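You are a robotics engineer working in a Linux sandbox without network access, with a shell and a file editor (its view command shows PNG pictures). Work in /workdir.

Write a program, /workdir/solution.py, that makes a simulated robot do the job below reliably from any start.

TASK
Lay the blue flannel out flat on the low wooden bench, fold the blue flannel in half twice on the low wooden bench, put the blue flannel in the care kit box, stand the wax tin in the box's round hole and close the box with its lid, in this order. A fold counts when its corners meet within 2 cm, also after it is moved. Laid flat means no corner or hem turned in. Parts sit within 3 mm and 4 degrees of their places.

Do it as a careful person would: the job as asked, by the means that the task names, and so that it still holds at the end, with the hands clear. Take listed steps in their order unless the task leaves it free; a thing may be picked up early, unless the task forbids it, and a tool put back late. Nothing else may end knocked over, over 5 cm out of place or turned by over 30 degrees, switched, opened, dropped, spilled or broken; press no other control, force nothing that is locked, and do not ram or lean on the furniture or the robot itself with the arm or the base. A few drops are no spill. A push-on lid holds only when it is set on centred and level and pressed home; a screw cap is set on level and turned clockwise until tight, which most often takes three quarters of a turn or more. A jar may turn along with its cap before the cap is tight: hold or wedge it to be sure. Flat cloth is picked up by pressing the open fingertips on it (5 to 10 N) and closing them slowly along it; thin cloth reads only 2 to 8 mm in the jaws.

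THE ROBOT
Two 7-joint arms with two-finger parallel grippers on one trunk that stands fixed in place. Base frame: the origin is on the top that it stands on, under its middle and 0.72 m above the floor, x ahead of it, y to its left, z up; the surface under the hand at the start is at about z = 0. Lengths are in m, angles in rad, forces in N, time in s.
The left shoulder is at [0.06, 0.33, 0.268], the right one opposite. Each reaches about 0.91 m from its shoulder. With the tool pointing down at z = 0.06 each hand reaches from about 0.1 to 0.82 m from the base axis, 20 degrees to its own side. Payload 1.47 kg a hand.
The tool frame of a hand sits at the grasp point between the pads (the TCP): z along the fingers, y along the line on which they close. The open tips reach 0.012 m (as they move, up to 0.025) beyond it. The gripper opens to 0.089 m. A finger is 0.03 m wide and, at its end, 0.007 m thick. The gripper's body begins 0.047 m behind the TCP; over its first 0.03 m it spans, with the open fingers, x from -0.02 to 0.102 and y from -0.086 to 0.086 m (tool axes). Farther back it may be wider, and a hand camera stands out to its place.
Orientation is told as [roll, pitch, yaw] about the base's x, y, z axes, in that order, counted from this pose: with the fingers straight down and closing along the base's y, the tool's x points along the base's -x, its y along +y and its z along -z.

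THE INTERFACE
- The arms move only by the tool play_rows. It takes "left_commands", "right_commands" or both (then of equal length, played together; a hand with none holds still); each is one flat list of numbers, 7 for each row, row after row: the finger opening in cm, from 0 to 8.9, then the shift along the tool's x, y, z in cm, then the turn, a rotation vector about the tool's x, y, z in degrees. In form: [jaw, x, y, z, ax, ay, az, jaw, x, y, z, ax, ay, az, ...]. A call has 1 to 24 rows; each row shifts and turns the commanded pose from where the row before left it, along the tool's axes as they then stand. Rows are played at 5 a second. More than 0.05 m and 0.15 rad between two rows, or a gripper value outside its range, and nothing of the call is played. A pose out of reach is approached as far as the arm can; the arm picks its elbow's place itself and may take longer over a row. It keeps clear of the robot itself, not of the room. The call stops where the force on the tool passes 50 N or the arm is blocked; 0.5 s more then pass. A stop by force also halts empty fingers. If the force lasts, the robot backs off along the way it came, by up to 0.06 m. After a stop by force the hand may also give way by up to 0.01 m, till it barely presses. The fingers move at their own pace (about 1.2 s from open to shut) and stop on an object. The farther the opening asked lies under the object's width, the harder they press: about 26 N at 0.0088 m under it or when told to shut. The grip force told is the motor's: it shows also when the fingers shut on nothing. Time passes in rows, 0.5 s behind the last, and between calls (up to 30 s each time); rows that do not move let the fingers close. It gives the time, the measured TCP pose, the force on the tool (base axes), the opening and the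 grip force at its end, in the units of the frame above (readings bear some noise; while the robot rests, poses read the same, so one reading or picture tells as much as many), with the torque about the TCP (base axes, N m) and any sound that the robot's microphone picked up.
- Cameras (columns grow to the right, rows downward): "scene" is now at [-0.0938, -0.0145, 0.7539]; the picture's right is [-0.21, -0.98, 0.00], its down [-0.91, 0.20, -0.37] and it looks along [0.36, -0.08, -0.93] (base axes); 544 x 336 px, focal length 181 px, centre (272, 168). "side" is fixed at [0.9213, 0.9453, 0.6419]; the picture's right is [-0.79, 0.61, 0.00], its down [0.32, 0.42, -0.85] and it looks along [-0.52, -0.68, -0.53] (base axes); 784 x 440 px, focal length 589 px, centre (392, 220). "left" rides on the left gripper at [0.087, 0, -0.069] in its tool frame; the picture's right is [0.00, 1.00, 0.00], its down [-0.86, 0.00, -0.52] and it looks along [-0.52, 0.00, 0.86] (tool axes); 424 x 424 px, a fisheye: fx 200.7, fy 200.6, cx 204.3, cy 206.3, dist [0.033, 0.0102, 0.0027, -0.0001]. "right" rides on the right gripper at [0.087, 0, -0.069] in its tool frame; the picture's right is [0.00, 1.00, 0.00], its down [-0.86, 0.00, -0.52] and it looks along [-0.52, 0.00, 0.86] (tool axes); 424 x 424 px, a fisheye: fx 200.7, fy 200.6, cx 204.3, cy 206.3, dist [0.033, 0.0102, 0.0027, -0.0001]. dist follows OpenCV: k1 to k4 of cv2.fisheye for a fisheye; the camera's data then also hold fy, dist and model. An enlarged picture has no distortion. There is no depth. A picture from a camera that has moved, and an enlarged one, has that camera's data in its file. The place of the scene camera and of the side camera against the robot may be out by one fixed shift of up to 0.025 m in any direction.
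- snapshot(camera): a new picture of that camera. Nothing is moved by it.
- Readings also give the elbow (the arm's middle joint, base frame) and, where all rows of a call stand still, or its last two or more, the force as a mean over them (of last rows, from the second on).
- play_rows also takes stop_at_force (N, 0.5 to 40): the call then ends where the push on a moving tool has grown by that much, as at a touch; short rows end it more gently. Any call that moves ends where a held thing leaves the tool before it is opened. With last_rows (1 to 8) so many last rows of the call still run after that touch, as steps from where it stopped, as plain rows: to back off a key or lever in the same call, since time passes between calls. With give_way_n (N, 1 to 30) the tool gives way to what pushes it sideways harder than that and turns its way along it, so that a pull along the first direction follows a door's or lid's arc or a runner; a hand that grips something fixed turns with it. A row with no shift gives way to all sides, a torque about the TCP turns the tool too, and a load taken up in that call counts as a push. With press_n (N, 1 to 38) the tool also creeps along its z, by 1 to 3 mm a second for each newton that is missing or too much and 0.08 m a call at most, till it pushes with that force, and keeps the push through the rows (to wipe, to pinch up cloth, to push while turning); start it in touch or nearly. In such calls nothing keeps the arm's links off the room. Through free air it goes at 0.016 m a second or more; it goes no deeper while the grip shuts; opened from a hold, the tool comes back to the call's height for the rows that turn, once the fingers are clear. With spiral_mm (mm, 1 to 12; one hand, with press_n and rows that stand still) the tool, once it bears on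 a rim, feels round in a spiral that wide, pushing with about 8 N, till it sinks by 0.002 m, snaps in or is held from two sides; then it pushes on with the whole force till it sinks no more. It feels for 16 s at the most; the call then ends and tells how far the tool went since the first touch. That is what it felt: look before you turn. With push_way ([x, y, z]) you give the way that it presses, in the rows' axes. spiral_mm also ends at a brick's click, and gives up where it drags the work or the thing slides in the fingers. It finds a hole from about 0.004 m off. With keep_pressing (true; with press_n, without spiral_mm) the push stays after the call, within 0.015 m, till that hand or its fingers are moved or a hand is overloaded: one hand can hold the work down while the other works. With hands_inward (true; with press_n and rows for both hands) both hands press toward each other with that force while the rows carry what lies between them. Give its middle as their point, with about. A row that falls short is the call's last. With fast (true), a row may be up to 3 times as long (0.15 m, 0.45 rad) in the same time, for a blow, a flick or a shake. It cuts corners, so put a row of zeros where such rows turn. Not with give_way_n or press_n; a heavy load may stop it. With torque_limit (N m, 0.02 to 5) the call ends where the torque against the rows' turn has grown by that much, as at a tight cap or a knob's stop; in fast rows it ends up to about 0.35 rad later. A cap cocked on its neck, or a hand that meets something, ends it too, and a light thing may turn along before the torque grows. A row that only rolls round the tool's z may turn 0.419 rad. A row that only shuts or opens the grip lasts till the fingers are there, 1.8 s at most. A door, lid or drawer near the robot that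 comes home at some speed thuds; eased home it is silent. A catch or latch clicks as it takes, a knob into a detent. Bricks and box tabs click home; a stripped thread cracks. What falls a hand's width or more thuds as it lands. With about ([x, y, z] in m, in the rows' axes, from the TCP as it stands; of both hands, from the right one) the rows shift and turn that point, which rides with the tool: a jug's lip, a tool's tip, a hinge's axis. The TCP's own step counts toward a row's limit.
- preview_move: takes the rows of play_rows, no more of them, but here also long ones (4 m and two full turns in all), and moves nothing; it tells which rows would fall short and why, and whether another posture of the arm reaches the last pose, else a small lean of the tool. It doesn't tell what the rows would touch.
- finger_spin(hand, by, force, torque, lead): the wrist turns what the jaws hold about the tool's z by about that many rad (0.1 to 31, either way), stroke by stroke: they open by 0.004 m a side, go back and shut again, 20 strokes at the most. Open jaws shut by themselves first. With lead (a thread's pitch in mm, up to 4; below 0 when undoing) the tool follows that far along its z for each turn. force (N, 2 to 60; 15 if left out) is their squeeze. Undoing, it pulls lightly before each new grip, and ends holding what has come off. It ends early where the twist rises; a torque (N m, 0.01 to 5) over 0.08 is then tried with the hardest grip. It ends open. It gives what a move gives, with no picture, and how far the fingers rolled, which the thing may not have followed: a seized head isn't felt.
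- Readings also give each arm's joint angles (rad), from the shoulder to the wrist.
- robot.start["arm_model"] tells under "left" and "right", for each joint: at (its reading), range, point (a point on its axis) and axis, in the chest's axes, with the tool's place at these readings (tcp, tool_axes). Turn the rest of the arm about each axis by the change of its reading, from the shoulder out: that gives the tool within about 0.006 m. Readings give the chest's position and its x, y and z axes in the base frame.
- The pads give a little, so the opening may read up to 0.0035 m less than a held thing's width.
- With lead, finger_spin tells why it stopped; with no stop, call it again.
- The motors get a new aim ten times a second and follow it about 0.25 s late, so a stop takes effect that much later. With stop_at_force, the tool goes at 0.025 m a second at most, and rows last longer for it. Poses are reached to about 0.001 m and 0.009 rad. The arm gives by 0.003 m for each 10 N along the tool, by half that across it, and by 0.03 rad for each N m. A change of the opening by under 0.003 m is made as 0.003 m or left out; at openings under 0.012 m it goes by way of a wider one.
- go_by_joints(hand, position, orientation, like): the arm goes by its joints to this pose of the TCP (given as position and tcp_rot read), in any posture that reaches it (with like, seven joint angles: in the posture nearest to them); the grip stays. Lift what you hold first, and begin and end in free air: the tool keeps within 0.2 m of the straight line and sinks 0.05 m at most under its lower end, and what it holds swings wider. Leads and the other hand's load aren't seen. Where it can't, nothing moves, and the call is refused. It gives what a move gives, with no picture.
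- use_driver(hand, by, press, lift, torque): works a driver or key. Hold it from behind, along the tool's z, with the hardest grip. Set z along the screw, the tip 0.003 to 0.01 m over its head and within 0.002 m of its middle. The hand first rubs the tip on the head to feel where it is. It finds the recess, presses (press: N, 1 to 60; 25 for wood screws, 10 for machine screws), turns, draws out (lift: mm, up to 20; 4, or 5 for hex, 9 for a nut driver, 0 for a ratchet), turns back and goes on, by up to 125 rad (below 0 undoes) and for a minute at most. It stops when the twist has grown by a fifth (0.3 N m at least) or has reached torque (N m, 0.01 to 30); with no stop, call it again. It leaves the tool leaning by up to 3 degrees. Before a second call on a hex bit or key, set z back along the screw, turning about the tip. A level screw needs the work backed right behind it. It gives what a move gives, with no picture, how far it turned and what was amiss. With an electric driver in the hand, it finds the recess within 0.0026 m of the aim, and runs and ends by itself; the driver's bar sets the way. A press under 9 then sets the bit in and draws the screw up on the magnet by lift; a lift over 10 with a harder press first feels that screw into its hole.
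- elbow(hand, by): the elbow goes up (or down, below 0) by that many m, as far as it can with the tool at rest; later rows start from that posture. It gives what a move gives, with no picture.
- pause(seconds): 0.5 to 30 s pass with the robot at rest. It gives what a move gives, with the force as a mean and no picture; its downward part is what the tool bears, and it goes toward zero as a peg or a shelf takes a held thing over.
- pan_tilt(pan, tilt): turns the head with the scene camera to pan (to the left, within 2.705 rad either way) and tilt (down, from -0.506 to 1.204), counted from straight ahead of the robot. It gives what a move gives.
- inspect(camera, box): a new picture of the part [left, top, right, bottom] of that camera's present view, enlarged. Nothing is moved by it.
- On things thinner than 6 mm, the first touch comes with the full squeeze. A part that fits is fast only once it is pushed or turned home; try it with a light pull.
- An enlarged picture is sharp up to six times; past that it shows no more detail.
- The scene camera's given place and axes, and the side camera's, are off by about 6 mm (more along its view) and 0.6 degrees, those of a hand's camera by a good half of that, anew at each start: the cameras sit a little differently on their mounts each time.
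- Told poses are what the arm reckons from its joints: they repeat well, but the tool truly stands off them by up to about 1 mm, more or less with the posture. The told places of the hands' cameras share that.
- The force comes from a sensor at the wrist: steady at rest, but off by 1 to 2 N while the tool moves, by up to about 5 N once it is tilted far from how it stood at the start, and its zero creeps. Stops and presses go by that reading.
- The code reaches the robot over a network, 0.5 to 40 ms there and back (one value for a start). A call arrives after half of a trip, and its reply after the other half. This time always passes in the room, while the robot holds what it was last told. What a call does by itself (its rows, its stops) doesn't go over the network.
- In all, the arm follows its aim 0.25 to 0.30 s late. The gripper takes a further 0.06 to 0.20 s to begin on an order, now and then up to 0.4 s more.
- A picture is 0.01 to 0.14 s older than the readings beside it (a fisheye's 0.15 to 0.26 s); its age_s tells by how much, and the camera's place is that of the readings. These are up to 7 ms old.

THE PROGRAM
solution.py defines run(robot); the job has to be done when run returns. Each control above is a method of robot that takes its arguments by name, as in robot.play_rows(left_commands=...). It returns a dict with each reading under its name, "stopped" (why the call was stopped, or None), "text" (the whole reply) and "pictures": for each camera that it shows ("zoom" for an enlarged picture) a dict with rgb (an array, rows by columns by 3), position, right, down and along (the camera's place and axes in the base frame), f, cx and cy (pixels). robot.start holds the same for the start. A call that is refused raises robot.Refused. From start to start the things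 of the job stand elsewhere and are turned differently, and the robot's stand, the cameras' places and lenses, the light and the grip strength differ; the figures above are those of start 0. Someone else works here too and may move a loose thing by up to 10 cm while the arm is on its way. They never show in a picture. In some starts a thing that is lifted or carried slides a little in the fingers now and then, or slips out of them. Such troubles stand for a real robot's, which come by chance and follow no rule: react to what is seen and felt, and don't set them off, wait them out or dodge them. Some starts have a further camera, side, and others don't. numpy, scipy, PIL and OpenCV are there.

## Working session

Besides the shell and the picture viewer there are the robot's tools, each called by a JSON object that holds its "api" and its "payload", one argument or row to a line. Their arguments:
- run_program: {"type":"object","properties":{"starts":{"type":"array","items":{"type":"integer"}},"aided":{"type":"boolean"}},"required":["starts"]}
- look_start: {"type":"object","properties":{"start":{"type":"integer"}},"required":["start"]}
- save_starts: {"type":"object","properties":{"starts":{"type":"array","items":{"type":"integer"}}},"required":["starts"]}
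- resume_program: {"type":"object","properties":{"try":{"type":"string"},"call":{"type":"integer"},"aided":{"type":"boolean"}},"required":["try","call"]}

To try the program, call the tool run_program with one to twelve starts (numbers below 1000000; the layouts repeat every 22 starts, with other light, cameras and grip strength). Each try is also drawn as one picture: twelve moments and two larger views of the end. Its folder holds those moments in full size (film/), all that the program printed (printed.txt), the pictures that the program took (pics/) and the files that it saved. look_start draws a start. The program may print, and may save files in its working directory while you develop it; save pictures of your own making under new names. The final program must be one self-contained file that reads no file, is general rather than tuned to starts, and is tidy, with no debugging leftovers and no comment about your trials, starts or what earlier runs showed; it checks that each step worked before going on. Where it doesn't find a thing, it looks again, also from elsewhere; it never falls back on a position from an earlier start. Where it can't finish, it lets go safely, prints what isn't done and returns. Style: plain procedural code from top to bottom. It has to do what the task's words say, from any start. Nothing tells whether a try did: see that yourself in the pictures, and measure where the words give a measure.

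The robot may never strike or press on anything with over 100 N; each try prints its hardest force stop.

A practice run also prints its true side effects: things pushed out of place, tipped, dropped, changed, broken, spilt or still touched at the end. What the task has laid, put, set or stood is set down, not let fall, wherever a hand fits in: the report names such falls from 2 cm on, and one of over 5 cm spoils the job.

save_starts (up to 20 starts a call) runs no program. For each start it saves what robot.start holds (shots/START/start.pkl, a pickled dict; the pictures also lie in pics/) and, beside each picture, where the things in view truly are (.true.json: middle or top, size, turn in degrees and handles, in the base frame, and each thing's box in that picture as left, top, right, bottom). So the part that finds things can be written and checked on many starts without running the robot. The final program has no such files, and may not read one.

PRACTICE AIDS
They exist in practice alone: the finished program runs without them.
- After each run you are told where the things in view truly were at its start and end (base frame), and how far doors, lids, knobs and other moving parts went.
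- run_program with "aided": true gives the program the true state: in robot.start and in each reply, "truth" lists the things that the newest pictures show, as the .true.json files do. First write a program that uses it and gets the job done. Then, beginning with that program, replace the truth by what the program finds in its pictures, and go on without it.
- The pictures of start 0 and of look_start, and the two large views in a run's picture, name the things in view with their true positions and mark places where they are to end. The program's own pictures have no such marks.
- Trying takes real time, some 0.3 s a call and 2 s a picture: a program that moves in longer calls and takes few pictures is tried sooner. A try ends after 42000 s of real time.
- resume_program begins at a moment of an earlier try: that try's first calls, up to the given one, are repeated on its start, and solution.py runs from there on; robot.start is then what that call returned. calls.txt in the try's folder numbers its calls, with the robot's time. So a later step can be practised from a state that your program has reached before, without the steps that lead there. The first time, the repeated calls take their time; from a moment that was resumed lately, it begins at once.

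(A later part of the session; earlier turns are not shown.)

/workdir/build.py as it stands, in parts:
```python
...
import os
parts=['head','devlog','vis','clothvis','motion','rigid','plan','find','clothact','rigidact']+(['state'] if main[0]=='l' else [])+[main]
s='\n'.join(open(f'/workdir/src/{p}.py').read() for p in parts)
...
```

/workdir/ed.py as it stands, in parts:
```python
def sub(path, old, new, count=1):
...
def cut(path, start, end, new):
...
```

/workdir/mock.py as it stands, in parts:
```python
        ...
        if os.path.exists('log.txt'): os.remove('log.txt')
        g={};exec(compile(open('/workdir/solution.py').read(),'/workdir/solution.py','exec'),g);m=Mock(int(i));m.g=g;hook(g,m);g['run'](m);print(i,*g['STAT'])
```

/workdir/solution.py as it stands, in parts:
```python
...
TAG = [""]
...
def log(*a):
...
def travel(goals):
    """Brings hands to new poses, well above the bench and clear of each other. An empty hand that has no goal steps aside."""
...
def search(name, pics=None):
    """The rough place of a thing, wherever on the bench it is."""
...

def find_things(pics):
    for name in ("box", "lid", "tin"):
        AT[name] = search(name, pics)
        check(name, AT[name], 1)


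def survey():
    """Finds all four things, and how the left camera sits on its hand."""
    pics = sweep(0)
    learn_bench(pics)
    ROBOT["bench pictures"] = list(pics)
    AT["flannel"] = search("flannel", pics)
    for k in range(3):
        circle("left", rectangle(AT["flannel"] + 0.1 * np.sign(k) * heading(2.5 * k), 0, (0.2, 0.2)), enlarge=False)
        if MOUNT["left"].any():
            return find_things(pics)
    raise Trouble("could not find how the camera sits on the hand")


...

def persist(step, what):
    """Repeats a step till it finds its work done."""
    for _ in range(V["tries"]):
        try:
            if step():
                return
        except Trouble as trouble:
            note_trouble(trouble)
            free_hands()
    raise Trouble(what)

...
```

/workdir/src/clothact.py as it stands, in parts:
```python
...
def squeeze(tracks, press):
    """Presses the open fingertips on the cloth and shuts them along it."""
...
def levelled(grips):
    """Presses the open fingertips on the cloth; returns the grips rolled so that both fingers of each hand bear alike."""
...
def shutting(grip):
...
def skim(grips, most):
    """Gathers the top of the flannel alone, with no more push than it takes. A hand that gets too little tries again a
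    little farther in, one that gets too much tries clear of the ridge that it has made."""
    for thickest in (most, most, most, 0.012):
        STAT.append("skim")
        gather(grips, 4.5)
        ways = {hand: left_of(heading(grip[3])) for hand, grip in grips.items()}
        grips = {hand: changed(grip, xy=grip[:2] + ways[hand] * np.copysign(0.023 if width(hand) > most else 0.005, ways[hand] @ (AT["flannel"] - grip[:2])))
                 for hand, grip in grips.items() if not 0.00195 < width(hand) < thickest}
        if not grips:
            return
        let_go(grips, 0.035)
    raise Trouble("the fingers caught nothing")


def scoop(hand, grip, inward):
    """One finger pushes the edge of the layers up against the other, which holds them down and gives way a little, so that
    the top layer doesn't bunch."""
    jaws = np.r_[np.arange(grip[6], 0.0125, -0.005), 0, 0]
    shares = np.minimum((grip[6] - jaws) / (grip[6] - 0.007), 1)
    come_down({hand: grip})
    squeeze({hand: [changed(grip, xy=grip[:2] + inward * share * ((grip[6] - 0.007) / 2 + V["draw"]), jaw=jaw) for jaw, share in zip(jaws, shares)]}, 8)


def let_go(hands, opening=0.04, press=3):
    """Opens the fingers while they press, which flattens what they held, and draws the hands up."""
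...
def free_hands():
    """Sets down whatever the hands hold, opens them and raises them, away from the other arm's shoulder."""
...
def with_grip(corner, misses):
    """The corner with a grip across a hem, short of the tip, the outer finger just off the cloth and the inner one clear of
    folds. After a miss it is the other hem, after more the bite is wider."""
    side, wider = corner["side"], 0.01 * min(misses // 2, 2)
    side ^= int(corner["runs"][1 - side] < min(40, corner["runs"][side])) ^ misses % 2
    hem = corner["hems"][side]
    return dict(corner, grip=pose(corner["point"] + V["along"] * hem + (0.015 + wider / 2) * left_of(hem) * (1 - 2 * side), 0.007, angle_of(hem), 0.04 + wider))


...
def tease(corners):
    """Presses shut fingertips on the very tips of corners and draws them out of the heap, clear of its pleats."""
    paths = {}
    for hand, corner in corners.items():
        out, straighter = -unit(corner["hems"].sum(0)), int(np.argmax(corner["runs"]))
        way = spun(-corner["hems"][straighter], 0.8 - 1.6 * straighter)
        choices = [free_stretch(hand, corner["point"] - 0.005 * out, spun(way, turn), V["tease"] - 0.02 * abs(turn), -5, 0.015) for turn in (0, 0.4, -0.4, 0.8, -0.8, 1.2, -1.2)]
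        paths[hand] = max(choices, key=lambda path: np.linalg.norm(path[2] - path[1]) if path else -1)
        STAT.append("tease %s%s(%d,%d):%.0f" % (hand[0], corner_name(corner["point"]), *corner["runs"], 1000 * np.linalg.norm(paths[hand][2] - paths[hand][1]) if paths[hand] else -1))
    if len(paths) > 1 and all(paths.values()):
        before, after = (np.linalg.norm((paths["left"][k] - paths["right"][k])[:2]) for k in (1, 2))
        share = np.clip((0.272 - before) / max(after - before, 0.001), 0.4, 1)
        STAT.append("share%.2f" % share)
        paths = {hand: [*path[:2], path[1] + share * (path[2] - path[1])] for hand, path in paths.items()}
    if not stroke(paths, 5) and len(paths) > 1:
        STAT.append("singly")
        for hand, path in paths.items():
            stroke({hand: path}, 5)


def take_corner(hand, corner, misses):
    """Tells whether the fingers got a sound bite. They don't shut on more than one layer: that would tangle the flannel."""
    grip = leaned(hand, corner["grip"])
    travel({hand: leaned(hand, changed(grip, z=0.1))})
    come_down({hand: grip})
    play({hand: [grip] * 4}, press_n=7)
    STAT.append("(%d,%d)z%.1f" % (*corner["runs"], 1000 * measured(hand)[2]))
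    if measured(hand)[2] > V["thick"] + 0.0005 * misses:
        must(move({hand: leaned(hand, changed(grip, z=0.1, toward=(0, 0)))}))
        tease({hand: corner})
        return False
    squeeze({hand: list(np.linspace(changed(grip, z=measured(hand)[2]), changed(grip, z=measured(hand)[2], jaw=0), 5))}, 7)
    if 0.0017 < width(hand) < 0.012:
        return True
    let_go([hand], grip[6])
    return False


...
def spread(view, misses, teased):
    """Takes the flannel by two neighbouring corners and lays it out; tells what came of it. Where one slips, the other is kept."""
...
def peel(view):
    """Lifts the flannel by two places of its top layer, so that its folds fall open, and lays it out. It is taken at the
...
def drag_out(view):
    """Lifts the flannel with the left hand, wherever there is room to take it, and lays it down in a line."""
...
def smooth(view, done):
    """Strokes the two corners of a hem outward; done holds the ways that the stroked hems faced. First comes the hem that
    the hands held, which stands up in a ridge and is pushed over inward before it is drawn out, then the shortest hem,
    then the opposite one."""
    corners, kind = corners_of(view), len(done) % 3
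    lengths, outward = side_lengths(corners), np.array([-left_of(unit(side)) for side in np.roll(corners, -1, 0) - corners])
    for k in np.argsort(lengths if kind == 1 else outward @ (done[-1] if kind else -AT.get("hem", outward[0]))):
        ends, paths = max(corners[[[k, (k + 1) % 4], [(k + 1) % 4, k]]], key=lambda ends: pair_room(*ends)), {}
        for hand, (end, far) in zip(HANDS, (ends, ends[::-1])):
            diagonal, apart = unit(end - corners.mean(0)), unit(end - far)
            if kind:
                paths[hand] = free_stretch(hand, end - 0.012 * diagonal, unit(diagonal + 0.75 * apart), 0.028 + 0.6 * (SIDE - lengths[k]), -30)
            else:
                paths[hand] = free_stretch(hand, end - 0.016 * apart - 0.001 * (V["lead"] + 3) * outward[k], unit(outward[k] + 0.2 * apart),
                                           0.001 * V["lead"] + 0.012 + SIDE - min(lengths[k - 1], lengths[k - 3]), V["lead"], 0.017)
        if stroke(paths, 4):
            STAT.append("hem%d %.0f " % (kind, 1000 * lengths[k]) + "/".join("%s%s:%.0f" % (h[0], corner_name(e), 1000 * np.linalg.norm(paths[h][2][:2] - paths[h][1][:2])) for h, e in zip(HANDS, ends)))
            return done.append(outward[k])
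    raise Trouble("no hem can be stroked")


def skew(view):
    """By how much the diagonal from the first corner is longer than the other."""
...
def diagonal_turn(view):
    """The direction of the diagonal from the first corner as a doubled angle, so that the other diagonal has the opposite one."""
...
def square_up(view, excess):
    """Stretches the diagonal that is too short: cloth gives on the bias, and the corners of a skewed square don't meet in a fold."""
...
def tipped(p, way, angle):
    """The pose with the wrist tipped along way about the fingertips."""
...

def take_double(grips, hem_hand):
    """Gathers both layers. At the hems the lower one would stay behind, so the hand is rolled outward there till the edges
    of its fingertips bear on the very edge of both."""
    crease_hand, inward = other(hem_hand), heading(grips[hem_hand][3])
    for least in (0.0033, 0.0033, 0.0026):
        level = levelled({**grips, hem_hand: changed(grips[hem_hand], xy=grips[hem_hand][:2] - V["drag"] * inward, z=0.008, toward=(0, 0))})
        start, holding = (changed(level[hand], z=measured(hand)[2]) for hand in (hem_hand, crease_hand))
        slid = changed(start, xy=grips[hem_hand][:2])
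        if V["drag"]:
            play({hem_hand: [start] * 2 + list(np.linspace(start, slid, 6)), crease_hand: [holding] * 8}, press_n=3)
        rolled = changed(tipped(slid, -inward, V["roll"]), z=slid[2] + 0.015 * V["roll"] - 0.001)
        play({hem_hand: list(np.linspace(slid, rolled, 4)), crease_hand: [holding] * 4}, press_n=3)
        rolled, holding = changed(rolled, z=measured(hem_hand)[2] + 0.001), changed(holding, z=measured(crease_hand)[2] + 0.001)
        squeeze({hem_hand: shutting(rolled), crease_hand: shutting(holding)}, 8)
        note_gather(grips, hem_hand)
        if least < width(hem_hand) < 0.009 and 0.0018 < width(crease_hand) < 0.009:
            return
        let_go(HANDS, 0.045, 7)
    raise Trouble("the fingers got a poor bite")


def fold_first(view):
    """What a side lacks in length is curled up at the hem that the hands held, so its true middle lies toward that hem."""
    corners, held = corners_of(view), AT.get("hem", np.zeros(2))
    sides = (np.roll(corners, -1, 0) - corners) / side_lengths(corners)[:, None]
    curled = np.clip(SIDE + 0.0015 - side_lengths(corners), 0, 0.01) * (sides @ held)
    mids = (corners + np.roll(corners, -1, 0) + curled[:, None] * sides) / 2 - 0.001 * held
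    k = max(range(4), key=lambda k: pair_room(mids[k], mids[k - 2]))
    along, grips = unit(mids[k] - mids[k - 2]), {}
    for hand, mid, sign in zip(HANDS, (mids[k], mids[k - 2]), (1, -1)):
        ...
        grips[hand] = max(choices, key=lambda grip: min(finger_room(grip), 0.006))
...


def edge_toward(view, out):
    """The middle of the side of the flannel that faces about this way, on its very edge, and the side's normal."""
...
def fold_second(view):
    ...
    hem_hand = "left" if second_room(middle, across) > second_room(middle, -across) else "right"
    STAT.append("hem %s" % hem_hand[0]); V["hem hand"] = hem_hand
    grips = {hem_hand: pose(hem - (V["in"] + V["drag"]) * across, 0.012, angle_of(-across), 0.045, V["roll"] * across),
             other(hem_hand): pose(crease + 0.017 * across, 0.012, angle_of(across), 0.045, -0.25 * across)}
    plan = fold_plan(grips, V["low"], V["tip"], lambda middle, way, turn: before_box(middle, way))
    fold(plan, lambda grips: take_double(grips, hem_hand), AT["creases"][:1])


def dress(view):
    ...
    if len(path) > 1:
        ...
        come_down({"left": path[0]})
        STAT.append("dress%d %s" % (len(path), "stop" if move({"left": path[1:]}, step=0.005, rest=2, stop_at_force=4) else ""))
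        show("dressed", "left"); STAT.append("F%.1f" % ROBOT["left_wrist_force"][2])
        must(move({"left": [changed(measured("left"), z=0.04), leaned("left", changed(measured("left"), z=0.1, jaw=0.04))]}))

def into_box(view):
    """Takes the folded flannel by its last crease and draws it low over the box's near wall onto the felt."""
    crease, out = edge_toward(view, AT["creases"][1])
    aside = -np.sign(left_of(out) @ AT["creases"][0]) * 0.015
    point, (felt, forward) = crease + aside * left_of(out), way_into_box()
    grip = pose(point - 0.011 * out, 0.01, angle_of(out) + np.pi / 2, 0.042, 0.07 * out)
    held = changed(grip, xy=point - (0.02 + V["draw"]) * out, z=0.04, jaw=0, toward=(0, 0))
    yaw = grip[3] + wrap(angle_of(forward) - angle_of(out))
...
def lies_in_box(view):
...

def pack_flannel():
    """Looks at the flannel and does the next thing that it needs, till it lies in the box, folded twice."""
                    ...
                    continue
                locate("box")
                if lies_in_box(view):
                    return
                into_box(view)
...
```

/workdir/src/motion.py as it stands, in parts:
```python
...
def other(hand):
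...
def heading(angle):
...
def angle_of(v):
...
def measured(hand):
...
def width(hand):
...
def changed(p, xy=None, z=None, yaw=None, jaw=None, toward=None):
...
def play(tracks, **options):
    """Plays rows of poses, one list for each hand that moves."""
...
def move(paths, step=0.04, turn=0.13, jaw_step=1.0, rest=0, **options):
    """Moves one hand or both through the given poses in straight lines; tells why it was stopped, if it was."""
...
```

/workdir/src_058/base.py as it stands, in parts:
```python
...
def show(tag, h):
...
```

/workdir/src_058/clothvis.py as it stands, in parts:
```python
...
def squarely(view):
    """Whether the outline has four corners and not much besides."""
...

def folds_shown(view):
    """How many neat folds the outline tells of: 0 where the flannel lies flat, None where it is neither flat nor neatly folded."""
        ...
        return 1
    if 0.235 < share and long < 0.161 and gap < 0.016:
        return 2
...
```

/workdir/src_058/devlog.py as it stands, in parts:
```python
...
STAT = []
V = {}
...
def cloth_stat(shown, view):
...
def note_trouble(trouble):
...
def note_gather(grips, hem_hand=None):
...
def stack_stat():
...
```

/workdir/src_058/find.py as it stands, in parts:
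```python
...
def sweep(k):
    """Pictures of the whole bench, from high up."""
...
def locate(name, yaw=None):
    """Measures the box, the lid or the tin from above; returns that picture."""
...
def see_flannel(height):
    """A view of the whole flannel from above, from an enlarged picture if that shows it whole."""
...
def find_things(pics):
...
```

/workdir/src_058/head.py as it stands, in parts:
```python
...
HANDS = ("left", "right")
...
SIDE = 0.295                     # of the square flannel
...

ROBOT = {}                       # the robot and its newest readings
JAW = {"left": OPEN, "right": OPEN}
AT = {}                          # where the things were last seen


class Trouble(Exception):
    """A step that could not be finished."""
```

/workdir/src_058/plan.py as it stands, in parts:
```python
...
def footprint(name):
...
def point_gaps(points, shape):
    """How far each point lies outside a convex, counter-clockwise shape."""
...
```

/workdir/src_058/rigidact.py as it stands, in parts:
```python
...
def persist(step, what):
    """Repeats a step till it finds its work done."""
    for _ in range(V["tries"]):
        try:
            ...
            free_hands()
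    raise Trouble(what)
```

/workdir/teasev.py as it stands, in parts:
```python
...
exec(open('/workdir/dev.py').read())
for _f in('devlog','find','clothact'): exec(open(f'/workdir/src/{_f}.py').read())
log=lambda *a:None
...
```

```bash
cd /workdir && cat > /tmp/p.py <<'E'
from ed import *
sub('clothact','V["draw"]), jaw=jaw)','0.007), jaw=jaw)')
sub('clothact','inward * share * ((grip[6] - 0.007) / 2 + 0.007)','inward * share * (grip[6] + 0.007) / 2')
sub('clothact','V["along"]','0.021')
sub('clothact','V["tease"]','0.07')
sub('clothact','V["thick"]','0.0015')
sub('clothact','0.001 * (V["lead"] + 3) * outward[k]','0.015 * outward[k]')
sub('clothact','0.001 * V["lead"] + 0.012 + SIDE - min(lengths[k - 1], lengths[k - 3]), V["lead"], 0.017)','0.024 + SIDE - min(lengths[k - 1], lengths[k - 3]), 12, 0.017)')
cut('clothact','def take_double','def fold_first','''def take_double(grips, hem_hand):
    """Gathers both layers. At the hems the lower one would stay behind, so the hand there draws the upper one in a little
    and is rolled outward, till the edges of its fingertips bear on both."""
    crease_hand, inward = other(hem_hand), heading(grips[hem_hand][3])
    for least in (0.0033, 0.0033, 0.0026):
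        level = levelled({**grips, hem_hand: changed(grips[hem_hand], xy=grips[hem_hand][:2] - 0.01 * inward, z=0.008, toward=(0, 0))})
        start, holding = (changed(level[hand], z=measured(hand)[2]) for hand in (hem_hand, crease_hand))
        slid = changed(start, xy=grips[hem_hand][:2])
        play({hem_hand: [start] * 2 + list(np.linspace(start, slid, 6)), crease_hand: [holding] * 8}, press_n=3)
        rolled = changed(tipped(slid, -inward, 0.15), z=slid[2] + 0.00125)
        play({hem_hand: list(np.linspace(slid, rolled, 4)), crease_hand: [holding] * 4}, press_n=3)
        rolled, holding = changed(rolled, z=measured(hem_hand)[2] + 0.001), changed(holding, z=measured(crease_hand)[2] + 0.001)
        squeeze({hem_hand: shutting(rolled), crease_hand: shutting(holding)}, 8)
        note_gather(grips, hem_hand)
        if least < width(hem_hand) < 0.009 and 0.0018 < width(crease_hand) < 0.009:
            return
        let_go(HANDS, 0.045, 7)
    raise Trouble("the fingers got a poor bite")


''')
sub('clothact','''    STAT.append("hem %s" % hem_hand[0]); V["hem hand"] = hem_hand\n''','''    STAT.append("hem %s" % hem_hand[0])\n''')
sub('clothact','(V["in"] + V["drag"]) * across, 0.012, angle_of(-across), 0.045, V["roll"] * across)','0.02 * across, 0.012, angle_of(-across), 0.045, 0.15 * across)')
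sub('clothact','V["low"], V["tip"]','0.0125, 0.55')
sub('clothact','(0.02 + V["draw"]) * out','0.027 * out')
sub('clothact','''        STAT.append("dress%d %s" % (len(path), "stop" if move({"left": path[1:]}, step=0.005, rest=2, stop_at_force=4) else ""))
        show("dressed", "left"); STAT.append("F%.1f" % ROBOT["left_wrist_force"][2])
''','''        move({"left": path[1:]}, step=0.005, rest=2, stop_at_force=4)
        STAT.append("dress%d" % len(path))
''')
sub('clothact','''    crease, out = edge_toward(view, AT["creases"][1])
''','''    locate("box")
    crease, out = edge_toward(view, AT["creases"][1])
''')
sub('clothact','''        raise Trouble("the fingers caught nothing")
    AT["flannel"], AT["creases"] = felt''','''        raise Trouble("the fingers caught nothing")
    if width("left") > 0.007:
        raise Undone("the layers have bunched between the fingers")
    AT["flannel"], AT["creases"] = felt''')
cut('clothact','def pack_flannel',None,'''def recover():
    """After a mishap: frees the hands and looks where the things now are."""
    free_hands()
    find_things(sweep(0))


def lay_flat():
    """Looks at the flannel and does the next thing that it needs, till it lies flat and square. Returns that view of it."""
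    spreads = teased = misses = failures = pulls = 0
    stroked, grain = [], np.zeros(2)
    while ROBOT["clock"] < PATIENCE:
        try:
            view = see_flannel(0.39)
            cloth_stat(folds_shown(view), view)
            if view["area"] > 0.7 * SIDE**2:
                AT["creases"] = []
            grain = grain * bool(stroked) + skew(view) * diagonal_turn(view) * (pulls == 0)
            if stroked and folds_shown(view) == 0:
                excess = skew(view) + 0.003 * np.sign(grain @ diagonal_turn(view))
                if abs(excess) < 0.003 + 0.001 * pulls or pulls == 3:
                    return view
                pulls += 1
                square_up(view, excess)
            elif view["area"] > (0.95 if stroked else 0.8) * SIDE**2 and squarely(view) and len(stroked) < 4 and failures < 2:
                smooth(view, stroked)
            elif AT["creases"] or failures > 1 or misses + teased > 4 or spreads > 3 or point_gaps(view["outline"], footprint("box")).min() < -0.02:
                spreads = teased = misses = failures = pulls = 0
                stroked = []
                if not peel(view):
                    STAT.append("drag out")
                    drag_out(view)
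            else:
                stroked, pulls = [], 0
                outcome, failures = spread(view, misses, teased), 0
                spreads, misses, teased = (spreads + 1, 0, 0) if outcome == "spread" else (spreads, misses + (outcome == "missed"), teased + 1)
        except Trouble as trouble:
            note_trouble(trouble)
            failures += 1
            recover()
    raise GivenUp("the flannel would not lie as it should")


def advance(step, view, before, after):
    """Does a step and returns the view of its result. It is repeated only while the flannel still lies as it did."""
    for _ in range(2):
        try:
            step(view)
        except Trouble as trouble:
            note_trouble(trouble)
            recover()
        view = see_flannel(0.33 if after == 1 else 0.26)
        stage = folds_shown(view, 0.003 * (step is dress))
        if stage == 2 and lies_in_box(view):
            stage = BOXED
        cloth_stat(stage, view)
        if after > 1 and len(AT["creases"]) == 2: stack_stat()
        if stage == after:
            return view
        if stage != before:
            break
    raise Undone("the flannel doesn't lie neatly")


def pack_flannel():
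    """Lays the flannel flat, folds it twice and puts it in the box. Where a step leaves it untidy, it starts again."""
    while True:
        try:
            view = lay_flat()
            view = advance(fold_first, view, 0, 1)
            view = advance(fold_second, view, 1, 2)
            view = advance(dress, view, 2, 2)
            view = advance(into_box, view, 2, BOXED)
            view = advance(dress, view, BOXED, BOXED)
            locate("box")
            if lies_in_box(view):
                return
        except (Trouble, Undone) as trouble:
            note_trouble(trouble)
            free_hands()
''')
sub('clothvis','def folds_shown(view):','def folds_shown(view, slack=0.0):')
sub('clothvis','long < 0.161 and','long < 0.1602 + slack and')
sub('head','''class Trouble(Exception):
    """A step that could not be finished."""
''','''class Trouble(Exception):
    """A step that could not be finished."""


class Undone(Exception):
    """The flannel has to be laid out anew."""


class GivenUp(Exception):
    """A part of the job that can't be done."""
''')
sub('head','''
ROBOT = {} ''','''BOXED = 3                        # the flannel's stage after 0, 1 and 2 folds
PATIENCE = 1200                  # s; after this the flannel isn't laid out again

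ROBOT = {} ''')
sub('head','AT = {}                          # where','AT = {"creases": []}             # where')
sub('rigidact','for _ in range(V["tries"]):','for _ in range(10):')
sub('rigidact','raise Trouble(what)','raise GivenUp(what)')
E
PYTHONPATH=. python3 /tmp/p.py && grep -n '"creases"' src/*.py | grep -v "^src/[el][0-9]\|devlog" | cut -c1-200; cat src/vis.py src/rigid.py
```

```text
src/clothact.py:273:    AT["flannel"], AT["hem"], AT["creases"] = plan["centre"], -back, plan.get("creases", [])
src/clothact.py:319:    bared = 2 * np.clip(np.ptp(reach) - 0.15, 0, 0.014) * (len(AT.get("creases", [])) == 1)
src/clothact.py:344:                    "creases": [spun(way, turn) for way in AT.get("creases", []) if way @ out > -0.7], "descent": ((0.24, 0.27), (0.01, 0.04), (-0.008, 0.025), (0, 0.007))}
src/clothact.py:353:    for k in np.argsort(outs @ (AT["creases"][-1] + AT["creases"][0] / 2) if AT.get("creases") else -np.linalg.norm(sides, axis=1)):
src/clothact.py:358:            skim({hand: path[1] for hand, path in plan["paths"].items()}, 0.0052 if len(AT.get("creases", [])) == 2 else 0.0033)
src/clothact.py:371:    free_corner = view["centre"] - 0.04 * sum(AT.pop("creases", []))
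src/clothact.py:502:    AT["flannel"], AT["creases"] = plan["middle"], [spun(known, plan["turn"]) for known in creases] + [plan["way"]]
src/clothact.py:566:    crease, hem = (edge_toward(view, sign * AT["creases"][0])[0] for sign in (1, -1))
src/clothact.py:573:    fold(plan, lambda grips: take_double(grips, hem_hand), AT["creases"][:1])
src/clothact.py:579:    corner = corners[(corners @ sum(AT["creases"])).argmin()]
src/clothact.py:596:    crease, out = edge_toward(view, AT["creases"][1])
src/clothact.py:597:    aside = -np.sign(left_of(out) @ AT["creases"][0]) * 0.015
src/clothact.py:613:    AT["flannel"], AT["creases"] = felt, [spun(way, yaw - grip[3]) for way in AT["creases"]]
src/clothact.py:642:                AT["creases"] = []
src/clothact.py:652:            elif AT["creases"] or failures > 1 or misses + teased > 4 or spreads > 3 or point_gaps(view["outline"], footprint("box")).min() < -0.02:
src/clothact.py:682:        if after > 1 and len(AT["creases"]) == 2: stack_stat()
src/head.py:22:AT = {"creases": []}             # where the things were last seen
src/state.py:8:    AT["creases"] = [heading(np.radians(-54))]
src/state.py:10:    if type(robot).__name__ == "Mock": robot.cloth = rectangle(AT["flannel"], angle_of(AT["creases"][0]), (0.148, 0.296)); robot.box[:2] = AT["box"][:2]; robot.lid[:3] = AT["lid"][:3]

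# ---------------------------------------------------------------- cameras

MOUNT = {"left": np.zeros(6), "right": np.zeros(6)}


def frame(pic, mount=None):
    """Place and axes (columns: right, down, along) of a picture's camera, with the mount's error taken out."""
    axes = np.stack([pic["right"], pic["down"], pic["along"]], 1)
    if mount is None:
        mount = MOUNT.get(pic.get("camera"), np.zeros(6))
    return pic["position"] + axes @ mount[:3], axes @ Rot.from_rotvec(mount[3:]).as_matrix()


def bend(pic, t):
    k = pic["dist"]
    return t * (1 + k[0] * t**2 + k[1] * t**4 + k[2] * t**6 + k[3] * t**8)


def project(pic, points, mount=None):
    eye, axes = frame(pic, mount)
    d = (np.asarray(points, float) - eye) @ axes
    if pic.get("model") == "fisheye":
        r = np.hypot(d[..., 0], d[..., 1]) + 1e-12
        scale = bend(pic, np.arctan2(r, d[..., 2])) / r
    else:
        scale = 1 / np.maximum(d[..., 2], 1e-6)
    return d[..., :2] * scale[..., None] * [pic["f"], pic.get("fy", pic["f"])] + [pic["cx"] - HALF_PX, pic["cy"] - HALF_PX]


def rays(pic, pixels, mount=None):
    eye, axes = frame(pic, mount)
    xy = (np.asarray(pixels, float) - [pic["cx"] - HALF_PX, pic["cy"] - HALF_PX]) / [pic["f"], pic.get("fy", pic["f"])]
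    if pic.get("model") == "fisheye":
        r = np.linalg.norm(xy, axis=-1, keepdims=True) + 1e-12
        grid = np.linspace(0, 1.5, 600)
        xy = xy / r * np.tan(np.interp(r, bend(pic, grid), grid))
    d = np.concatenate([xy, np.ones_like(xy[..., :1])], -1) @ axes.T
    return eye, d / np.linalg.norm(d, axis=-1, keepdims=True)


def on_plane(pic, pixels, z, mount=None):
    eye, d = rays(pic, pixels, mount)
    return eye + d * ((z - eye[2]) / d[..., 2:])


def clear_view(pic, pixels):
    """Which pixels show the room, and not the gripper or the lens's rim."""
    u, v = pixels[..., 0], pixels[..., 1]
    h, w = pic["rgb"].shape[:2]
    ok = (u >= 1) & (v >= 1) & (u <= w - 2) & (v <= h - 2)
    if pic.get("model") == "fisheye":
        ok &= (np.hypot(u - pic["cx"], v - pic["cy"]) < 212) & (v < pic["cy"] + 22)
    return ok


def top_view(pic, centre, half, z, cell=0.001):
    """The picture laid on the plane at height z: image (rows along x, columns along y), valid mask, cell centres."""
    steps = (np.arange(int(round(2 * half / cell))) + 0.5) * cell - half
    x, y = np.meshgrid(centre[0] + steps, centre[1] + steps, indexing="ij")
    points = np.stack([x, y, np.full_like(x, z)], -1)
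    uv = project(pic, points).astype(np.float32)
    image = cv2.remap(np.ascontiguousarray(pic["rgb"], np.float32), uv[..., 0], uv[..., 1], cv2.INTER_CUBIC)
    return np.clip(image, 0, 255), clear_view(pic, uv), points


def peak_offset(a, b, c):
    return 0.5 * (a - c) / min(a - 2 * b + c, -1e-9)


def long_edges(fine, valid):
    """Where a band-passed view shows the outlines of things, as against the small marks of the bench."""
    strong = ((np.abs(fine) > 0.07) & valid).astype(np.uint8)
    _, labels, stats, _ = cv2.connectedComponentsWithStats(strong)
    long = np.maximum(stats[:, cv2.CC_STAT_WIDTH], stats[:, cv2.CC_STAT_HEIGHT]) > 35
    long[0] = False
    return long[labels]


def calibrate(camera, pics, centre):
    """Finds how a camera really sits on its hand, from the bench's marks as several pictures show them."""
    size, reach = 11, 15
    matches = []
    views = []
    for pic in pics:
        image, valid, points = top_view(pic, centre, 0.32, 0.0)
        grey = np.log(image.mean(2) + 8)
        fine = cv2.GaussianBlur(grey, (0, 0), 1.3) - cv2.GaussianBlur(grey, (0, 0), 6)
        valid &= np.linalg.norm(points[..., :2] - pic["position"][:2], axis=-1) < 1.3 * pic["position"][2]
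        valid &= (image[..., 0] > image[..., 2]) & ~long_edges(fine, valid)
        views.append((fine, cv2.erode(valid.astype(np.uint8), np.ones((2 * size + 5,) * 2), borderValue=0)))
    for a, b in combinations(range(len(pics)), 2):
        both = views[a][1] & views[b][1] & (camera in (pics[a]["camera"], pics[b]["camera"]))
        both[:size + reach] = both[-size - reach:] = both[:, :size + reach] = both[:, -size - reach:] = 0
        spots = cv2.goodFeaturesToTrack(views[a][0], 120, 0.001, 14, mask=both, blockSize=9)
        for j, i in ([] if spots is None else spots[:, 0].astype(int)):
            patch = views[a][0][i - size:i + size + 1, j - size:j + size + 1]
            wide = size + reach
            score = cv2.matchTemplate(views[b][0][i - wide:i + wide + 1, j - wide:j + wide + 1], patch, cv2.TM_CCOEFF_NORMED)
            m, n = np.unravel_index(score.argmax(), score.shape)
            rivals = score[np.hypot(*(np.indices(score.shape) - [[[m]], [[n]]])) > 4.5].max()
            if score[m, n] < max(0.7, rivals + 0.15) or not (0 < m < 2 * reach and 0 < n < 2 * reach):
                continue
            shift = [m - reach + peak_offset(*score[m - 1:m + 2, n]), n - reach + peak_offset(*score[m, n - 1:n + 2]), 0]
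            matches.append((a, b, project(pics[a], points[i, j]), project(pics[b], points[i, j] + 0.001 * np.array(shift))))
    if len(matches) < 20:
        return False
    index = np.array([m[:2] for m in matches])
    pixels = np.array([m[2:] for m in matches])

    def misfit(mount):
        seen = np.zeros((len(matches), 2, 2))
        for k, pic in enumerate(pics):
            seen[index == k] = on_plane(pic, pixels[index == k], 0.0, mount if pic["camera"] == camera else None)[:, :2]
        return np.r_[(seen[:, 0] - seen[:, 1]).ravel() * 1000, mount[:3] * 100, mount[3:] * 60]

    mount = np.zeros(6)
    for scale in (3.0, 1.0, 0.4):
        mount = least_squares(misfit, mount, loss="cauchy", f_scale=scale, x_scale=0.003).x
    agree = np.linalg.norm(misfit(mount)[:-6].reshape(-1, 2), axis=1) < 1.0
    log("calibration", len(matches), agree.sum(), np.median(np.abs(misfit(mount)[:-6])), mount * 1000)
    if agree.sum() < 15:
        return False
    MOUNT[camera] = mount
    return True

# ---------------------------------------------------------------- seeing the box, the lid and the tin
# A place is [x, y, yaw, z, tilt about its x, tilt about its y]. The box's own y points to the end with the round hole.

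BOX = np.array([0.212, 0.282])   # the lid has the same outline
RIM, WALL, INSERT, FLOOR = 0.044, 0.006, 0.015, 0.005
HOLE = np.array([0.0, 0.1, INSERT - RIM])
LID_TOP, LID_SEATED = 0.010, 0.048
TIN_RADIUS, TIN_TOP, HOLE_RADIUS = 0.026, 0.032, 0.027
TIN_RINGS = (0.0205, TIN_RADIUS)
MAST_RADIUS = 0.07               # of the foot of the mast that carries the robot's head
YELLOW, BLUISH = np.array([-1.0, 2.0, -1.0]), np.array([-1.0, 0.0, 1.0])
MAPLE = YELLOW + [0, 0.25, 0]
BENCH = np.zeros(3)              # the logarithm of the bench's colour


def learn_bench(pics):
    colours = []
    for pic in pics:
        image, valid, _ = top_view(pic, pic["position"], 0.25, 0.0, 0.005)
        colours.append(np.log(image[valid] + 3))
    colours = np.vstack(colours)
    level = colours.mean(1, keepdims=True)
    BENCH[:] = np.median(colours - level, 0) + np.median(level)


def mosaic(pics, centre, half, z, cell):
    """The colours of a plane against the bench's, each cell from the picture that sees it most steeply."""
    best, colour = 0.0, 0.0
    for pic in pics:
        image, valid, points = top_view(pic, centre, half, z, cell)
        valid &= segment_gap(pic["position"][:2], points[..., :2], np.zeros(2), np.zeros(2)) > MAST_RADIUS
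        steep = valid / np.linalg.norm(points - pic["position"], axis=-1)
        colour = np.where((steep > best)[..., None], np.log(cv2.GaussianBlur(image, (0, 0), 0.7) + 3) - BENCH, colour)
        best = np.maximum(best, steep)
    return colour.astype(np.float32), points


def ramp(value, low, high):
    return np.clip((value - low) / (high - low), 0, 1).astype(np.float32)


def mean_over(grid, patch):
    return cv2.filter2D(grid.astype(np.float32), -1, (patch / patch.sum()).astype(np.float32), borderType=cv2.BORDER_CONSTANT)


def patch_axes(half, cell, yaw):
    steps = np.arange(-round(half / cell), round(half / cell) + 1) * cell
    xy = np.stack(np.meshgrid(steps, steps, indexing="ij"), -1)
    return xy @ heading(yaw), xy @ left_of(heading(yaw))


def stands_out(value, u, v, out, band):
    """By how much the value inside an outline passes the one outside it, on nearly all sides. out: the distance from the outline."""
    sector = np.floor(np.arctan2(v, u) / (np.pi / 4)) % 8
    steps = np.sort([mean_over(value, (sector == k) & (out > -band) & (out < 0)) - mean_over(value, (sector == k) & (out > 0) & (out < band))
                     for k in range(8)], 0)
    return np.maximum(np.minimum(steps[:7].mean(0), 2 * steps[2]), 0)


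def best_of(scores, points, yaws, z, least):
    k, i, j = np.unravel_index(np.argmax(scores), np.shape(scores))
    log("rough", points[i, j], scores[k][i, j])
    return np.r_[points[i, j, :2], yaws[k], z, 0, 0] if scores[k][i, j] > least else None


def rough_lid(pics, centre, half, z):
    """A maple rectangle with a brass knob in its middle."""
    colour, points = mosaic(pics, centre, half, z, 0.005)
    brass = ramp(colour @ YELLOW, 0.35, 0.6) * ramp(colour[..., 0], -0.9, -0.5)
    knob = cv2.dilate(cv2.blur(brass, (2, 2)), np.ones((11, 11)))
    yaws, scores = np.radians(np.arange(0, 180, 5)), []
    for yaw in yaws:
        u, v = patch_axes(0.21, 0.005, yaw)
        out = np.maximum(np.abs(u) - BOX[0] / 2, np.abs(v) - BOX[1] / 2)
        scores.append(stands_out(np.clip(colour @ MAPLE, -0.3, 0.5), u, v, out, 0.02) * (0.3 + 0.7 * knob))
    return best_of(scores, points, yaws, z, 0.08)


def lining(colour):
    """How far a colour is the green of the felt or the blue of the flannel."""
    return ramp(colour[..., 1] - colour[..., 0], 0.17, 0.27)


def rough_box(pics, centre, half, z):
    """A square of green felt, or of flannel, with a strip of maple along one side."""
    colour, points = mosaic(pics, centre, half, z / 3, 0.005)
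    felt = lining(colour)
    wood = ramp(colour @ MAPLE, 0.0, 0.2) * (1 - felt)
    yaws, scores = np.radians(np.arange(0, 360, 5)), []
    for yaw in yaws:
        u, v = patch_axes(0.21, 0.005, yaw)
        out = np.maximum(np.abs(u), np.abs(v + 0.035)) - 0.1
        square = mean_over(felt, out < 0) - mean_over(felt, (out > 0) & (out < 0.025))
        scores.append(np.maximum(square, 0) * np.sqrt(mean_over(wood, (np.abs(u) < 0.1) & (np.abs(v - 0.1) < 0.035)).clip(0, 1)))
    return best_of(scores, points, yaws, z, 0.3)


def ringed(colour, cell, radii):
    """For each cell, how well the edges around it run along circles of these radii, on all sides."""
    u, v = patch_axes(0.032, cell, 0)
    angle, ring = np.arctan2(v, u), sum(np.exp(-((np.hypot(u, v) - radius) / (2 * cell)) ** 2) for radius in radii)
    slope = cv2.Sobel(colour, -1, 0, 1) + 1j * cv2.Sobel(colour, -1, 1, 0)
    twice = (slope**2).sum(2) / ((np.abs(slope) ** 2).sum(2) + 0.12)
    quarters = [ring * (np.floor(angle / (np.pi / 2)) % 4 == k) for k in range(4)]
    scores = [sum(cv2.filter2D(part, -1, quarter * wave / quarter.sum()) for part, wave in ((twice.real, np.cos(2 * angle)), (twice.imag, np.sin(2 * angle))))
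              for quarter in quarters]
    return np.sort(scores, 0)[:3].mean(0)


def rough_tin(pics, centre, half, z):
    """A ringed disc of bare metal, which is less brown than the wood around it."""
    colour, points = mosaic(pics, centre, half, z, 0.002)
    u, v = patch_axes(0.04, 0.002, 0)
    metal = stands_out(np.clip(colour @ BLUISH, -0.4, 0.4), u, v, np.hypot(u, v) - TIN_RADIUS, 0.01)
    return best_of([ringed(colour, 0.002, TIN_RINGS) * ramp(metal, 0.02, 0.1)], points, [0], z, 0.33)


def fit_rings(pics, place, radii=TIN_RINGS, lifts=(0.0,)):
    """The middle of the tin's top or of the hole, within 2 cm of a place, and how plainly it shows."""
    best = place, 0.0
    for lift in lifts:
        image, _, points = top_view(min(pics, key=lambda pic: np.linalg.norm(pic["position"][:2] - place[:2])), place, 0.052, place[3] + lift, 0.0005)
        score = ringed(np.log(cv2.GaussianBlur(image, (0, 0), 1.0) + 3), 0.0005, radii)[64:-64, 64:-64]
        x, y, z = points[64:-64, 64:-64].reshape(-1, 3)[score.argmax()]
        best = max(best, (np.array([x, y, 0, z, 0, 0]), score.max() / 0.6), key=lambda found: found[1])
    return best


def placed(place, local):
    """Points given in a thing's own axes, in the base frame."""
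    turn = Rot.from_euler("z", place[2]) * Rot.from_rotvec([place[4], place[5], 0])
    return np.asarray(local, float) @ turn.as_matrix().T + place[[0, 1, 3]]


def rectangle_edges(size):
    """Points along the sides of a rectangle, and their outward normals."""
    points, normals = [], []
    for normal in ([1, 0], [0, 1], [-1, 0], [0, -1]):
        way = left_of(np.array(normal))
        reach = np.abs(way) @ size / 2 - 0.012
        for along in np.linspace(-reach, reach, 22):
            points.append([*(normal * size / 2 + along * way), 0])
            normals.append([*normal, 0])
    return np.array(points), np.array(normals, float)


def find_steps(pic, points, normals, reach, tint):
    """For each point, the pixel nearby along its normal where the tint falls most sharply."""
    along = np.arange(-reach - 0.004, reach + 0.004, 0.0004)
    across = np.cross(normals, [0, 0, 1])[:, None, None] * np.linspace(-0.002, 0.002, 3)[:, None]
    uv = project(pic, points[:, None, None] + normals[:, None, None] * along[:, None, None] + across)
    colours = np.stack([map_coordinates(pic["rgb"][..., c].astype(float), [uv[..., 1], uv[..., 0]], order=1).mean(2) for c in range(3)], -1)
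    step = -gaussian_filter1d(np.log(colours + 3) @ tint, min(1.5 + 300 * reach, 4.0), axis=1, order=1)
    top = step[:, 10:-10].argmax(1) + 10
    offsets = [along[k] + 0.0004 * np.clip(peak_offset(*row[k - 1:k + 2]), -1, 1) for row, k in zip(step, top)]
    seen = clear_view(pic, uv[:, [10, -10], 1]).all(1)
    return project(pic, points + normals * np.array(offsets)[:, None]), seen, step.max(1) > 0.003


def fit_edges(pics, place, edges, tint, free, reaches):
    """Moves a place till the thing's edges lie where the pictures show them. edges gives their points and normals, in the
    thing's axes, for a camera's eye in those axes; the rows of free are the changes allowed. Returns the place and the share of the edges in view that agree."""
    place = np.array(place, float)
    for reach in reaches:
        local, normals, eyes, ways, in_view = [], [], [], [], 0
        for pic in pics:
            origin, eye = placed(place, [0, 0, 0]), frame(pic)[0]
            axes = placed(place, np.eye(3)) - origin
            points, outward = edges(axes @ (eye - origin))
            pixels, seen, clear = find_steps(pic, placed(place, points), outward @ axes, reach, tint)
            use, in_view = seen & clear, in_view + seen.sum()
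            local, normals = local + list(points[use]), normals + list(outward[use])
            eyes, ways = eyes + [eye] * use.sum(), ways + list(rays(pic, pixels[use])[1])
        if len(local) < 10:
            return place, 0.0

        def misfit(change):
            trial = place + change @ free
            axes = placed(trial, np.eye(3)) - placed(trial, [0, 0, 0])
            gap, way = (np.array(eyes) - placed(trial, local)) @ axes.T, np.array(ways) @ axes.T
            return ((gap - way * gap[:, 2:] / way[:, 2:]) * normals).sum(1) * 1000

        change = np.zeros(len(free))
        for scale in (400 * reach, 150 * reach + 0.3):
            change = least_squares(misfit, change, loss="cauchy", f_scale=scale, x_scale=0.01).x
        off = misfit(change)
        place += change @ free
    log("fit", place, len(off), in_view, "bias", np.median(off).round(2), "scatter", np.median(np.abs(off)).round(2))
    return place, (np.abs(off) < 2).sum() / in_view


def hollow(edges, eye, depth):
    """The edges of a hollow where its floor meets the walls that the eye sees, and along the top of the others."""
    points, normals = edges
    points[:, 2] -= depth * (((eye - points) * normals).sum(1) < 0)
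    return points, normals


def box_edges(eye):
    """The dark walls against the floor inside and against the bench outside, with the normals pointing into the walls."""
    inner, outer = rectangle_edges(BOX - 2 * WALL), rectangle_edges(BOX)
    inner = hollow(inner, eye, RIM - np.where(inner[0][:, 1] > 0.068, INSERT, FLOOR))
    outer = hollow((outer[0], -outer[1]), eye, RIM)
    return np.vstack([inner[0], outer[0]]), np.vstack([inner[1], outer[1]])


def fit_box(pics, place):
    return fit_edges(pics, place, box_edges, YELLOW, np.eye(6)[:3], (0.016, 0.007, 0.003))


def fit_lid(pics, place, free=np.eye(6)[:3], reaches=(0.016, 0.007, 0.002)):
    return fit_edges(pics, place, lambda eye: rectangle_edges(BOX), MAPLE, free, reaches)
```

```bash
cd /workdir && cat > /tmp/p.py <<'E'
from ed import *
import re
p='/workdir/src/clothact.py'; s=open(p).read()
s=s.replace('AT.get("creases", [])','AT["creases"]').replace('AT.get("creases")','AT["creases"]')
s=s.replace('''    free_corner = view["centre"] - 0.04 * sum(AT.pop("creases", []))
''','''    free_corner, AT["creases"] = view["centre"] - 0.04 * sum(AT["creases"]), []
''')
s=s.replace('-AT.get("hem", outward[0])','-AT["hem"]').replace('AT.get("hem", np.zeros(2))','AT["hem"]')
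s=s.replace('''    stroked, grain = [], np.zeros(2)
    while''','''    stroked, grain, AT["hem"] = [], np.zeros(2), None
    while''')
s=s.replace('''            elif view["area"] > (0.95 if stroked else 0.8) * SIDE**2 and squarely(view) and len(stroked) < 4 and failures < 2:
''','''            elif AT["hem"] is not None and view["area"] > (0.95 if stroked else 0.8) * SIDE**2 and squarely(view) and len(stroked) < 4 and failures < 2:
''')
s=s.replace('''        except Trouble as trouble:
            note_trouble(trouble)
            failures += 1''','''        except MISHAPS as trouble:
            note_trouble(trouble)
            failures += 1''')
s=s.replace('''        except Trouble as trouble:
            note_trouble(trouble)
            recover()''','''        except MISHAPS as trouble:
            note_trouble(trouble)
            recover()''')
s=s.replace('except (Trouble, Undone) as trouble:','except (Undone, *MISHAPS) as trouble:')
s=s.replace('''            if lies_in_box(view):
                return
        except''','''            if lies_in_box(view):
                return
        except''')
open(p,'w').write(s)
sub('head','''    """A part of the job that can't be done."""
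''','''    """A part of the job that can't be done."""


MISHAPS = (Trouble, ValueError, IndexError, cv2.error)       # the last three: a picture that makes no sense
''')
cut('rigidact','def persist',None,'')
sub('find','''            return find_things(pics)
''','''            find_things(pics)
            return True
''')
open('/workdir/src/final.py','w').write('''# ---------------------------------------------------------------- the job

def persist(step):
    """Repeats a step till it finds its work done."""
    reason = "it doesn't sit in its place"
    for _ in range(10):
        try:
            if step():
                return
        except MISHAPS as trouble:
            note_trouble(trouble)
            reason = str(trouble)
            free_hands()
    raise GivenUp(reason)


def run(robot):
    ROBOT.update(robot.start, robot=robot)
    undone = ["folding the flannel and putting it in the box", "standing the tin in its hole", "closing the box"]
    try:
        persist(survey)
        STAT.append("@%.0f\\n" % ROBOT["clock"])
        pack_flannel()
        STAT.append("@%.0f\\n" % ROBOT["clock"])
        undone.pop(0)
        persist(place_tin)
        STAT.append("@%.0f\\n" % ROBOT["clock"])
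        undone.pop(0)
        persist(place_lid)
        STAT.append("@%.0f\\n" % ROBOT["clock"])
        print("Done: the flannel and the tin are in the box and the lid is on.")
    except (GivenUp, *MISHAPS) as reason:
        note_trouble(reason)
        print("Not done: %s (%s)." % (", ".join(undone), reason))
    try:
        free_hands()
        travel({})
    except Trouble as trouble:
        print("The hands could not be parked: %s." % trouble)
    log("STAT", *STAT)
''')
E
PYTHONPATH=. python3 /tmp/p.py && cat > build.py <<'E'
"""build.py MAIN [PATIENCE] -> solution.py with the development logs; build.py tidy -> without them."""
import sys,ast,os,re
main=sys.argv[1]; tidy=main=='tidy'
parts=['head']+['devlog']*(not tidy)+['vis','clothvis','motion','rigid','plan','find','clothact','rigidact']+(['state'] if main[0]=='l' else [])+['final' if tidy else main]
s='\n'.join(open(f'/workdir/src/{p}.py').read() for p in parts)
if len(sys.argv)>2: s=s.replace('PATIENCE = 1200','PATIENCE = '+sys.argv[2])
s=s.replace('XVAR',os.environ.get('VAR','{}'))
if tidy:
    dev=r'(log|spy|show|check|note_\w+|cloth_stat|stack_stat|STAT\.append)\(|TAG\[0\] ='
    s=''.join(l for l in s.splitlines(True) if not re.match(r'\s*(if [^\n]*: )?(%s)'%dev,l))
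    out=[]; L=s.splitlines(True)
    for i,l in enumerate(L):
        m=re.match(r'(\s*)(except .*) as (\w+):\n',l)
        if m:
            body=''
            for n in L[i+1:]:
                if n.strip() and len(n)-len(n.lstrip())<=len(m[1]): break
                body+=n
            if not re.search(r'\b%s\b'%m[3],body): l=m[1]+m[2]+':\n'
        out.append(l)
    s=re.sub(r'\n{4,}','\n\n\n',''.join(out))
    s=re.sub(r'([^\n])\n\n(# -----)',r'\1\n\n\n\2',s)
ast.parse(s); open('/workdir/solution.py','w').write(s)
E
python3 build.py tidy; python3 build.py final && for i in 0 6 13; do timeout 250 python3 mock.py $i 2>&1 | tail -22 | cut -c1-200; done
```

```text
Done: the flannel and the tin are in the box and the lid is on.
0 @17
 
 19s sNone a0.29 [130 130 192 192] o0.99 z10: pair(l2* r3)drag60 (60,60)z1.3 l4.0 pair(l0* r1)drag0 (60,60)z1.3 r4.0 span267 
 73s sNone a0.96 D0/1 [280 280 296 296] o0.99 z10: hem0 296 l0:39/r1:39 
 87s s0 a1.01 D17/17 [296 296 296 296] o0.99 z10: diag 13 in45 pull9.8 
 101s s0 a1.01 D17/16 [296 296 296 296] o0.99 z10: diag 13 in45 pull9.8 
 115s s0 a1.01 D17/17 [296 296 296 296] o0.99 z10: diag 13 in45 pull10.1 
 129s s0 a1.01 D17/16 [296 296 296 296] o0.99 z10: way-59 turn-15 tip0.35 l4.0/r4.0 sym149,149,-147,-147 l4.0/r4.0 
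 153s s1 a0.51 [0 0] o0.99 z10: hem l way9 turn-22 tip0.55 l4.0/r4.0 sym-148,148,148,-148 l4.0/r4.0 
 182s s2 a0.26 [148 148 150 150] o0.99 z10: 0(-74 75 z0) 1(74 75 z0) 2(74 -75 z0) 3(-74 -75 z0) dress5 
 193s s2 a0.26 [148 148 150 150] o0.99 z10: 0(-74 75 z0) 1(74 75 z0) 2(74 -75 z0) 3(-74 -75 z0) l4.0 l4.0 l4.0 
 213s s3 a0.24 [150 150 150 150] o0.99 z10: 0(-75 75 z0) 1(75 75 z0) 2(75 -75 z0) 3(-75 -75 z0) dress5 
 224s s3 a0.24 [150 150 150 150] o0.99 z10: 0(-75 75 z0) 1(75 75 z0) 2(75 -75 z0) 3(-75 -75 z0) @227
 l51.0 held x0.4 z-13.0 s1.18/1.48 touch-0.0 top18.0 tin off1.4 @259
 lid z10.2 t0.3 l20.0 held x0.2 z0.2 a0.0 s1.00 touch0.0 lid z48.4 t0.1 top48.0 pressed48.0 @295

Done: the flannel and the tin are in the box and the lid is on.
6 @17
 
 19s sNone a0.30 [130 130 233 233] o0.99 z10: pair(l2* rx)drag190 (60,60)z1.3 l4.0 pair(l0* r1)drag0 (60,60)z1.3 r4.0 span267 
 74s sNone a0.96 D0/-0 [280 280 296 296] o0.99 z10: hem0 296 l0:39/r1:39 
 92s s0 a1.01 D17/17 [296 296 296 296] o0.99 z10: diag 31 in45 pull9.9 
 106s s0 a1.01 D17/17 [296 296 296 296] o0.99 z10: diag 31 in45 pull9.9 
 120s s0 a1.01 D17/15 [296 296 296 296] o0.99 z10: diag 31 in45 pull9.5 
 134s s0 a1.01 D17/17 [296 296 296 296] o0.99 z10: way-51 turn-7 tip0.35 l4.0/r4.0 sym149,149,-147,-147 l4.0/r4.0 
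 158s s1 a0.51 [0 0] o0.99 z10: hem l way-6 turn-45 tip0.55 l4.0/r4.0 sym-148,148,148,-148 l4.0/r4.0 
 186s s2 a0.26 [148 148 150 150] o0.99 z10: 0(-74 75 z0) 1(74 75 z0) 2(74 -75 z0) 3(-74 -75 z0) dress5 
 197s s2 a0.26 [148 148 150 150] o0.99 z10: 0(-74 75 z0) 1(74 75 z0) 2(74 -75 z0) 3(-74 -75 z0) l4.0 l4.0 l4.0 
 218s s3 a0.24 [150 150 150 150] o0.99 z10: 0(-75 75 z0) 1(75 75 z0) 2(75 -75 z0) 3(-75 -75 z0) dress5 
 229s s3 a0.24 [150 150 150 150] o0.99 z10: 0(-75 75 z0) 1(75 75 z0) 2(75 -75 z0) 3(-75 -75 z0) @231
 l51.0 held x-0.0 z-13.0 s1.15/1.48 touch-0.0 top18.0 tin off1.4 @263
 lid z10.4 t0.1 l20.0 held x0.1 z0.1 a0.0 s1.00 touch0.0 lid z48.3 t0.0 top48.0 pressed48.0 @300

Done: the flannel and the tin are in the box and the lid is on.
13 @17
 
 19s sNone a0.29 [130 130 191 191] o0.99 z10: pair(l1* r0)drag62 (60,60)z1.3 l4.0 pair(l0* r1)drag0 (60,60)z1.3 r4.0 span267 
 73s sNone a0.96 D0/-0 [280 280 296 296] o0.99 z10: hem0 296 l3:39/r2:39 
 87s s0 a1.01 D17/16 [296 296 296 296] o0.99 z10: diag 31 in45 pull9.7 
 101s s0 a1.01 D17/17 [296 296 296 296] o0.99 z10: diag 31 in45 pull9.9 
 115s s0 a1.01 D17/16 [296 296 296 296] o0.99 z10: diag 31 in45 pull9.5 
 129s s0 a1.01 D17/16 [296 296 296 296] o0.99 z10: way121 turn-15 tip0.35 l4.0/r4.0 sym147,147,-149,-149 l4.0/r4.0 
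 153s s1 a0.51 [0 0] o0.99 z10: hem r way9 turn-22 tip0.55 r4.0/l4.0 sym148,-148,-148,148 l4.0/r4.0 
 182s s2 a0.26 [148 148 150 150] o0.99 z10: 0(-74 -75 z0) 1(74 -75 z0) 2(74 75 z0) 3(-74 75 z0) dress5 
 193s s2 a0.26 [148 148 150 150] o0.99 z10: 0(-74 -75 z0) 1(74 -75 z0) 2(74 75 z0) 3(-74 75 z0) l4.0 l4.0 l4.0 
 213s s3 a0.24 [150 150 150 150] o0.99 z10: 0(-75 -75 z0) 1(75 -75 z0) 2(75 75 z0) 3(-75 75 z0) dress5 
 224s s3 a0.24 [150 150 150 150] o0.99 z10: 0(-75 -75 z0) 1(75 -75 z0) 2(75 75 z0) 3(-75 75 z0) @227
 l51.0 held x-0.0 z-13.0 s1.15/1.48 touch-0.0 top18.0 tin off1.4 @259
 lid z10.5 t0.3 l20.0 held x2.2 z0.2 a0.0 s1.00 touch0.0 lid z48.4 t0.2 top48.0 pressed48.0 @296
```

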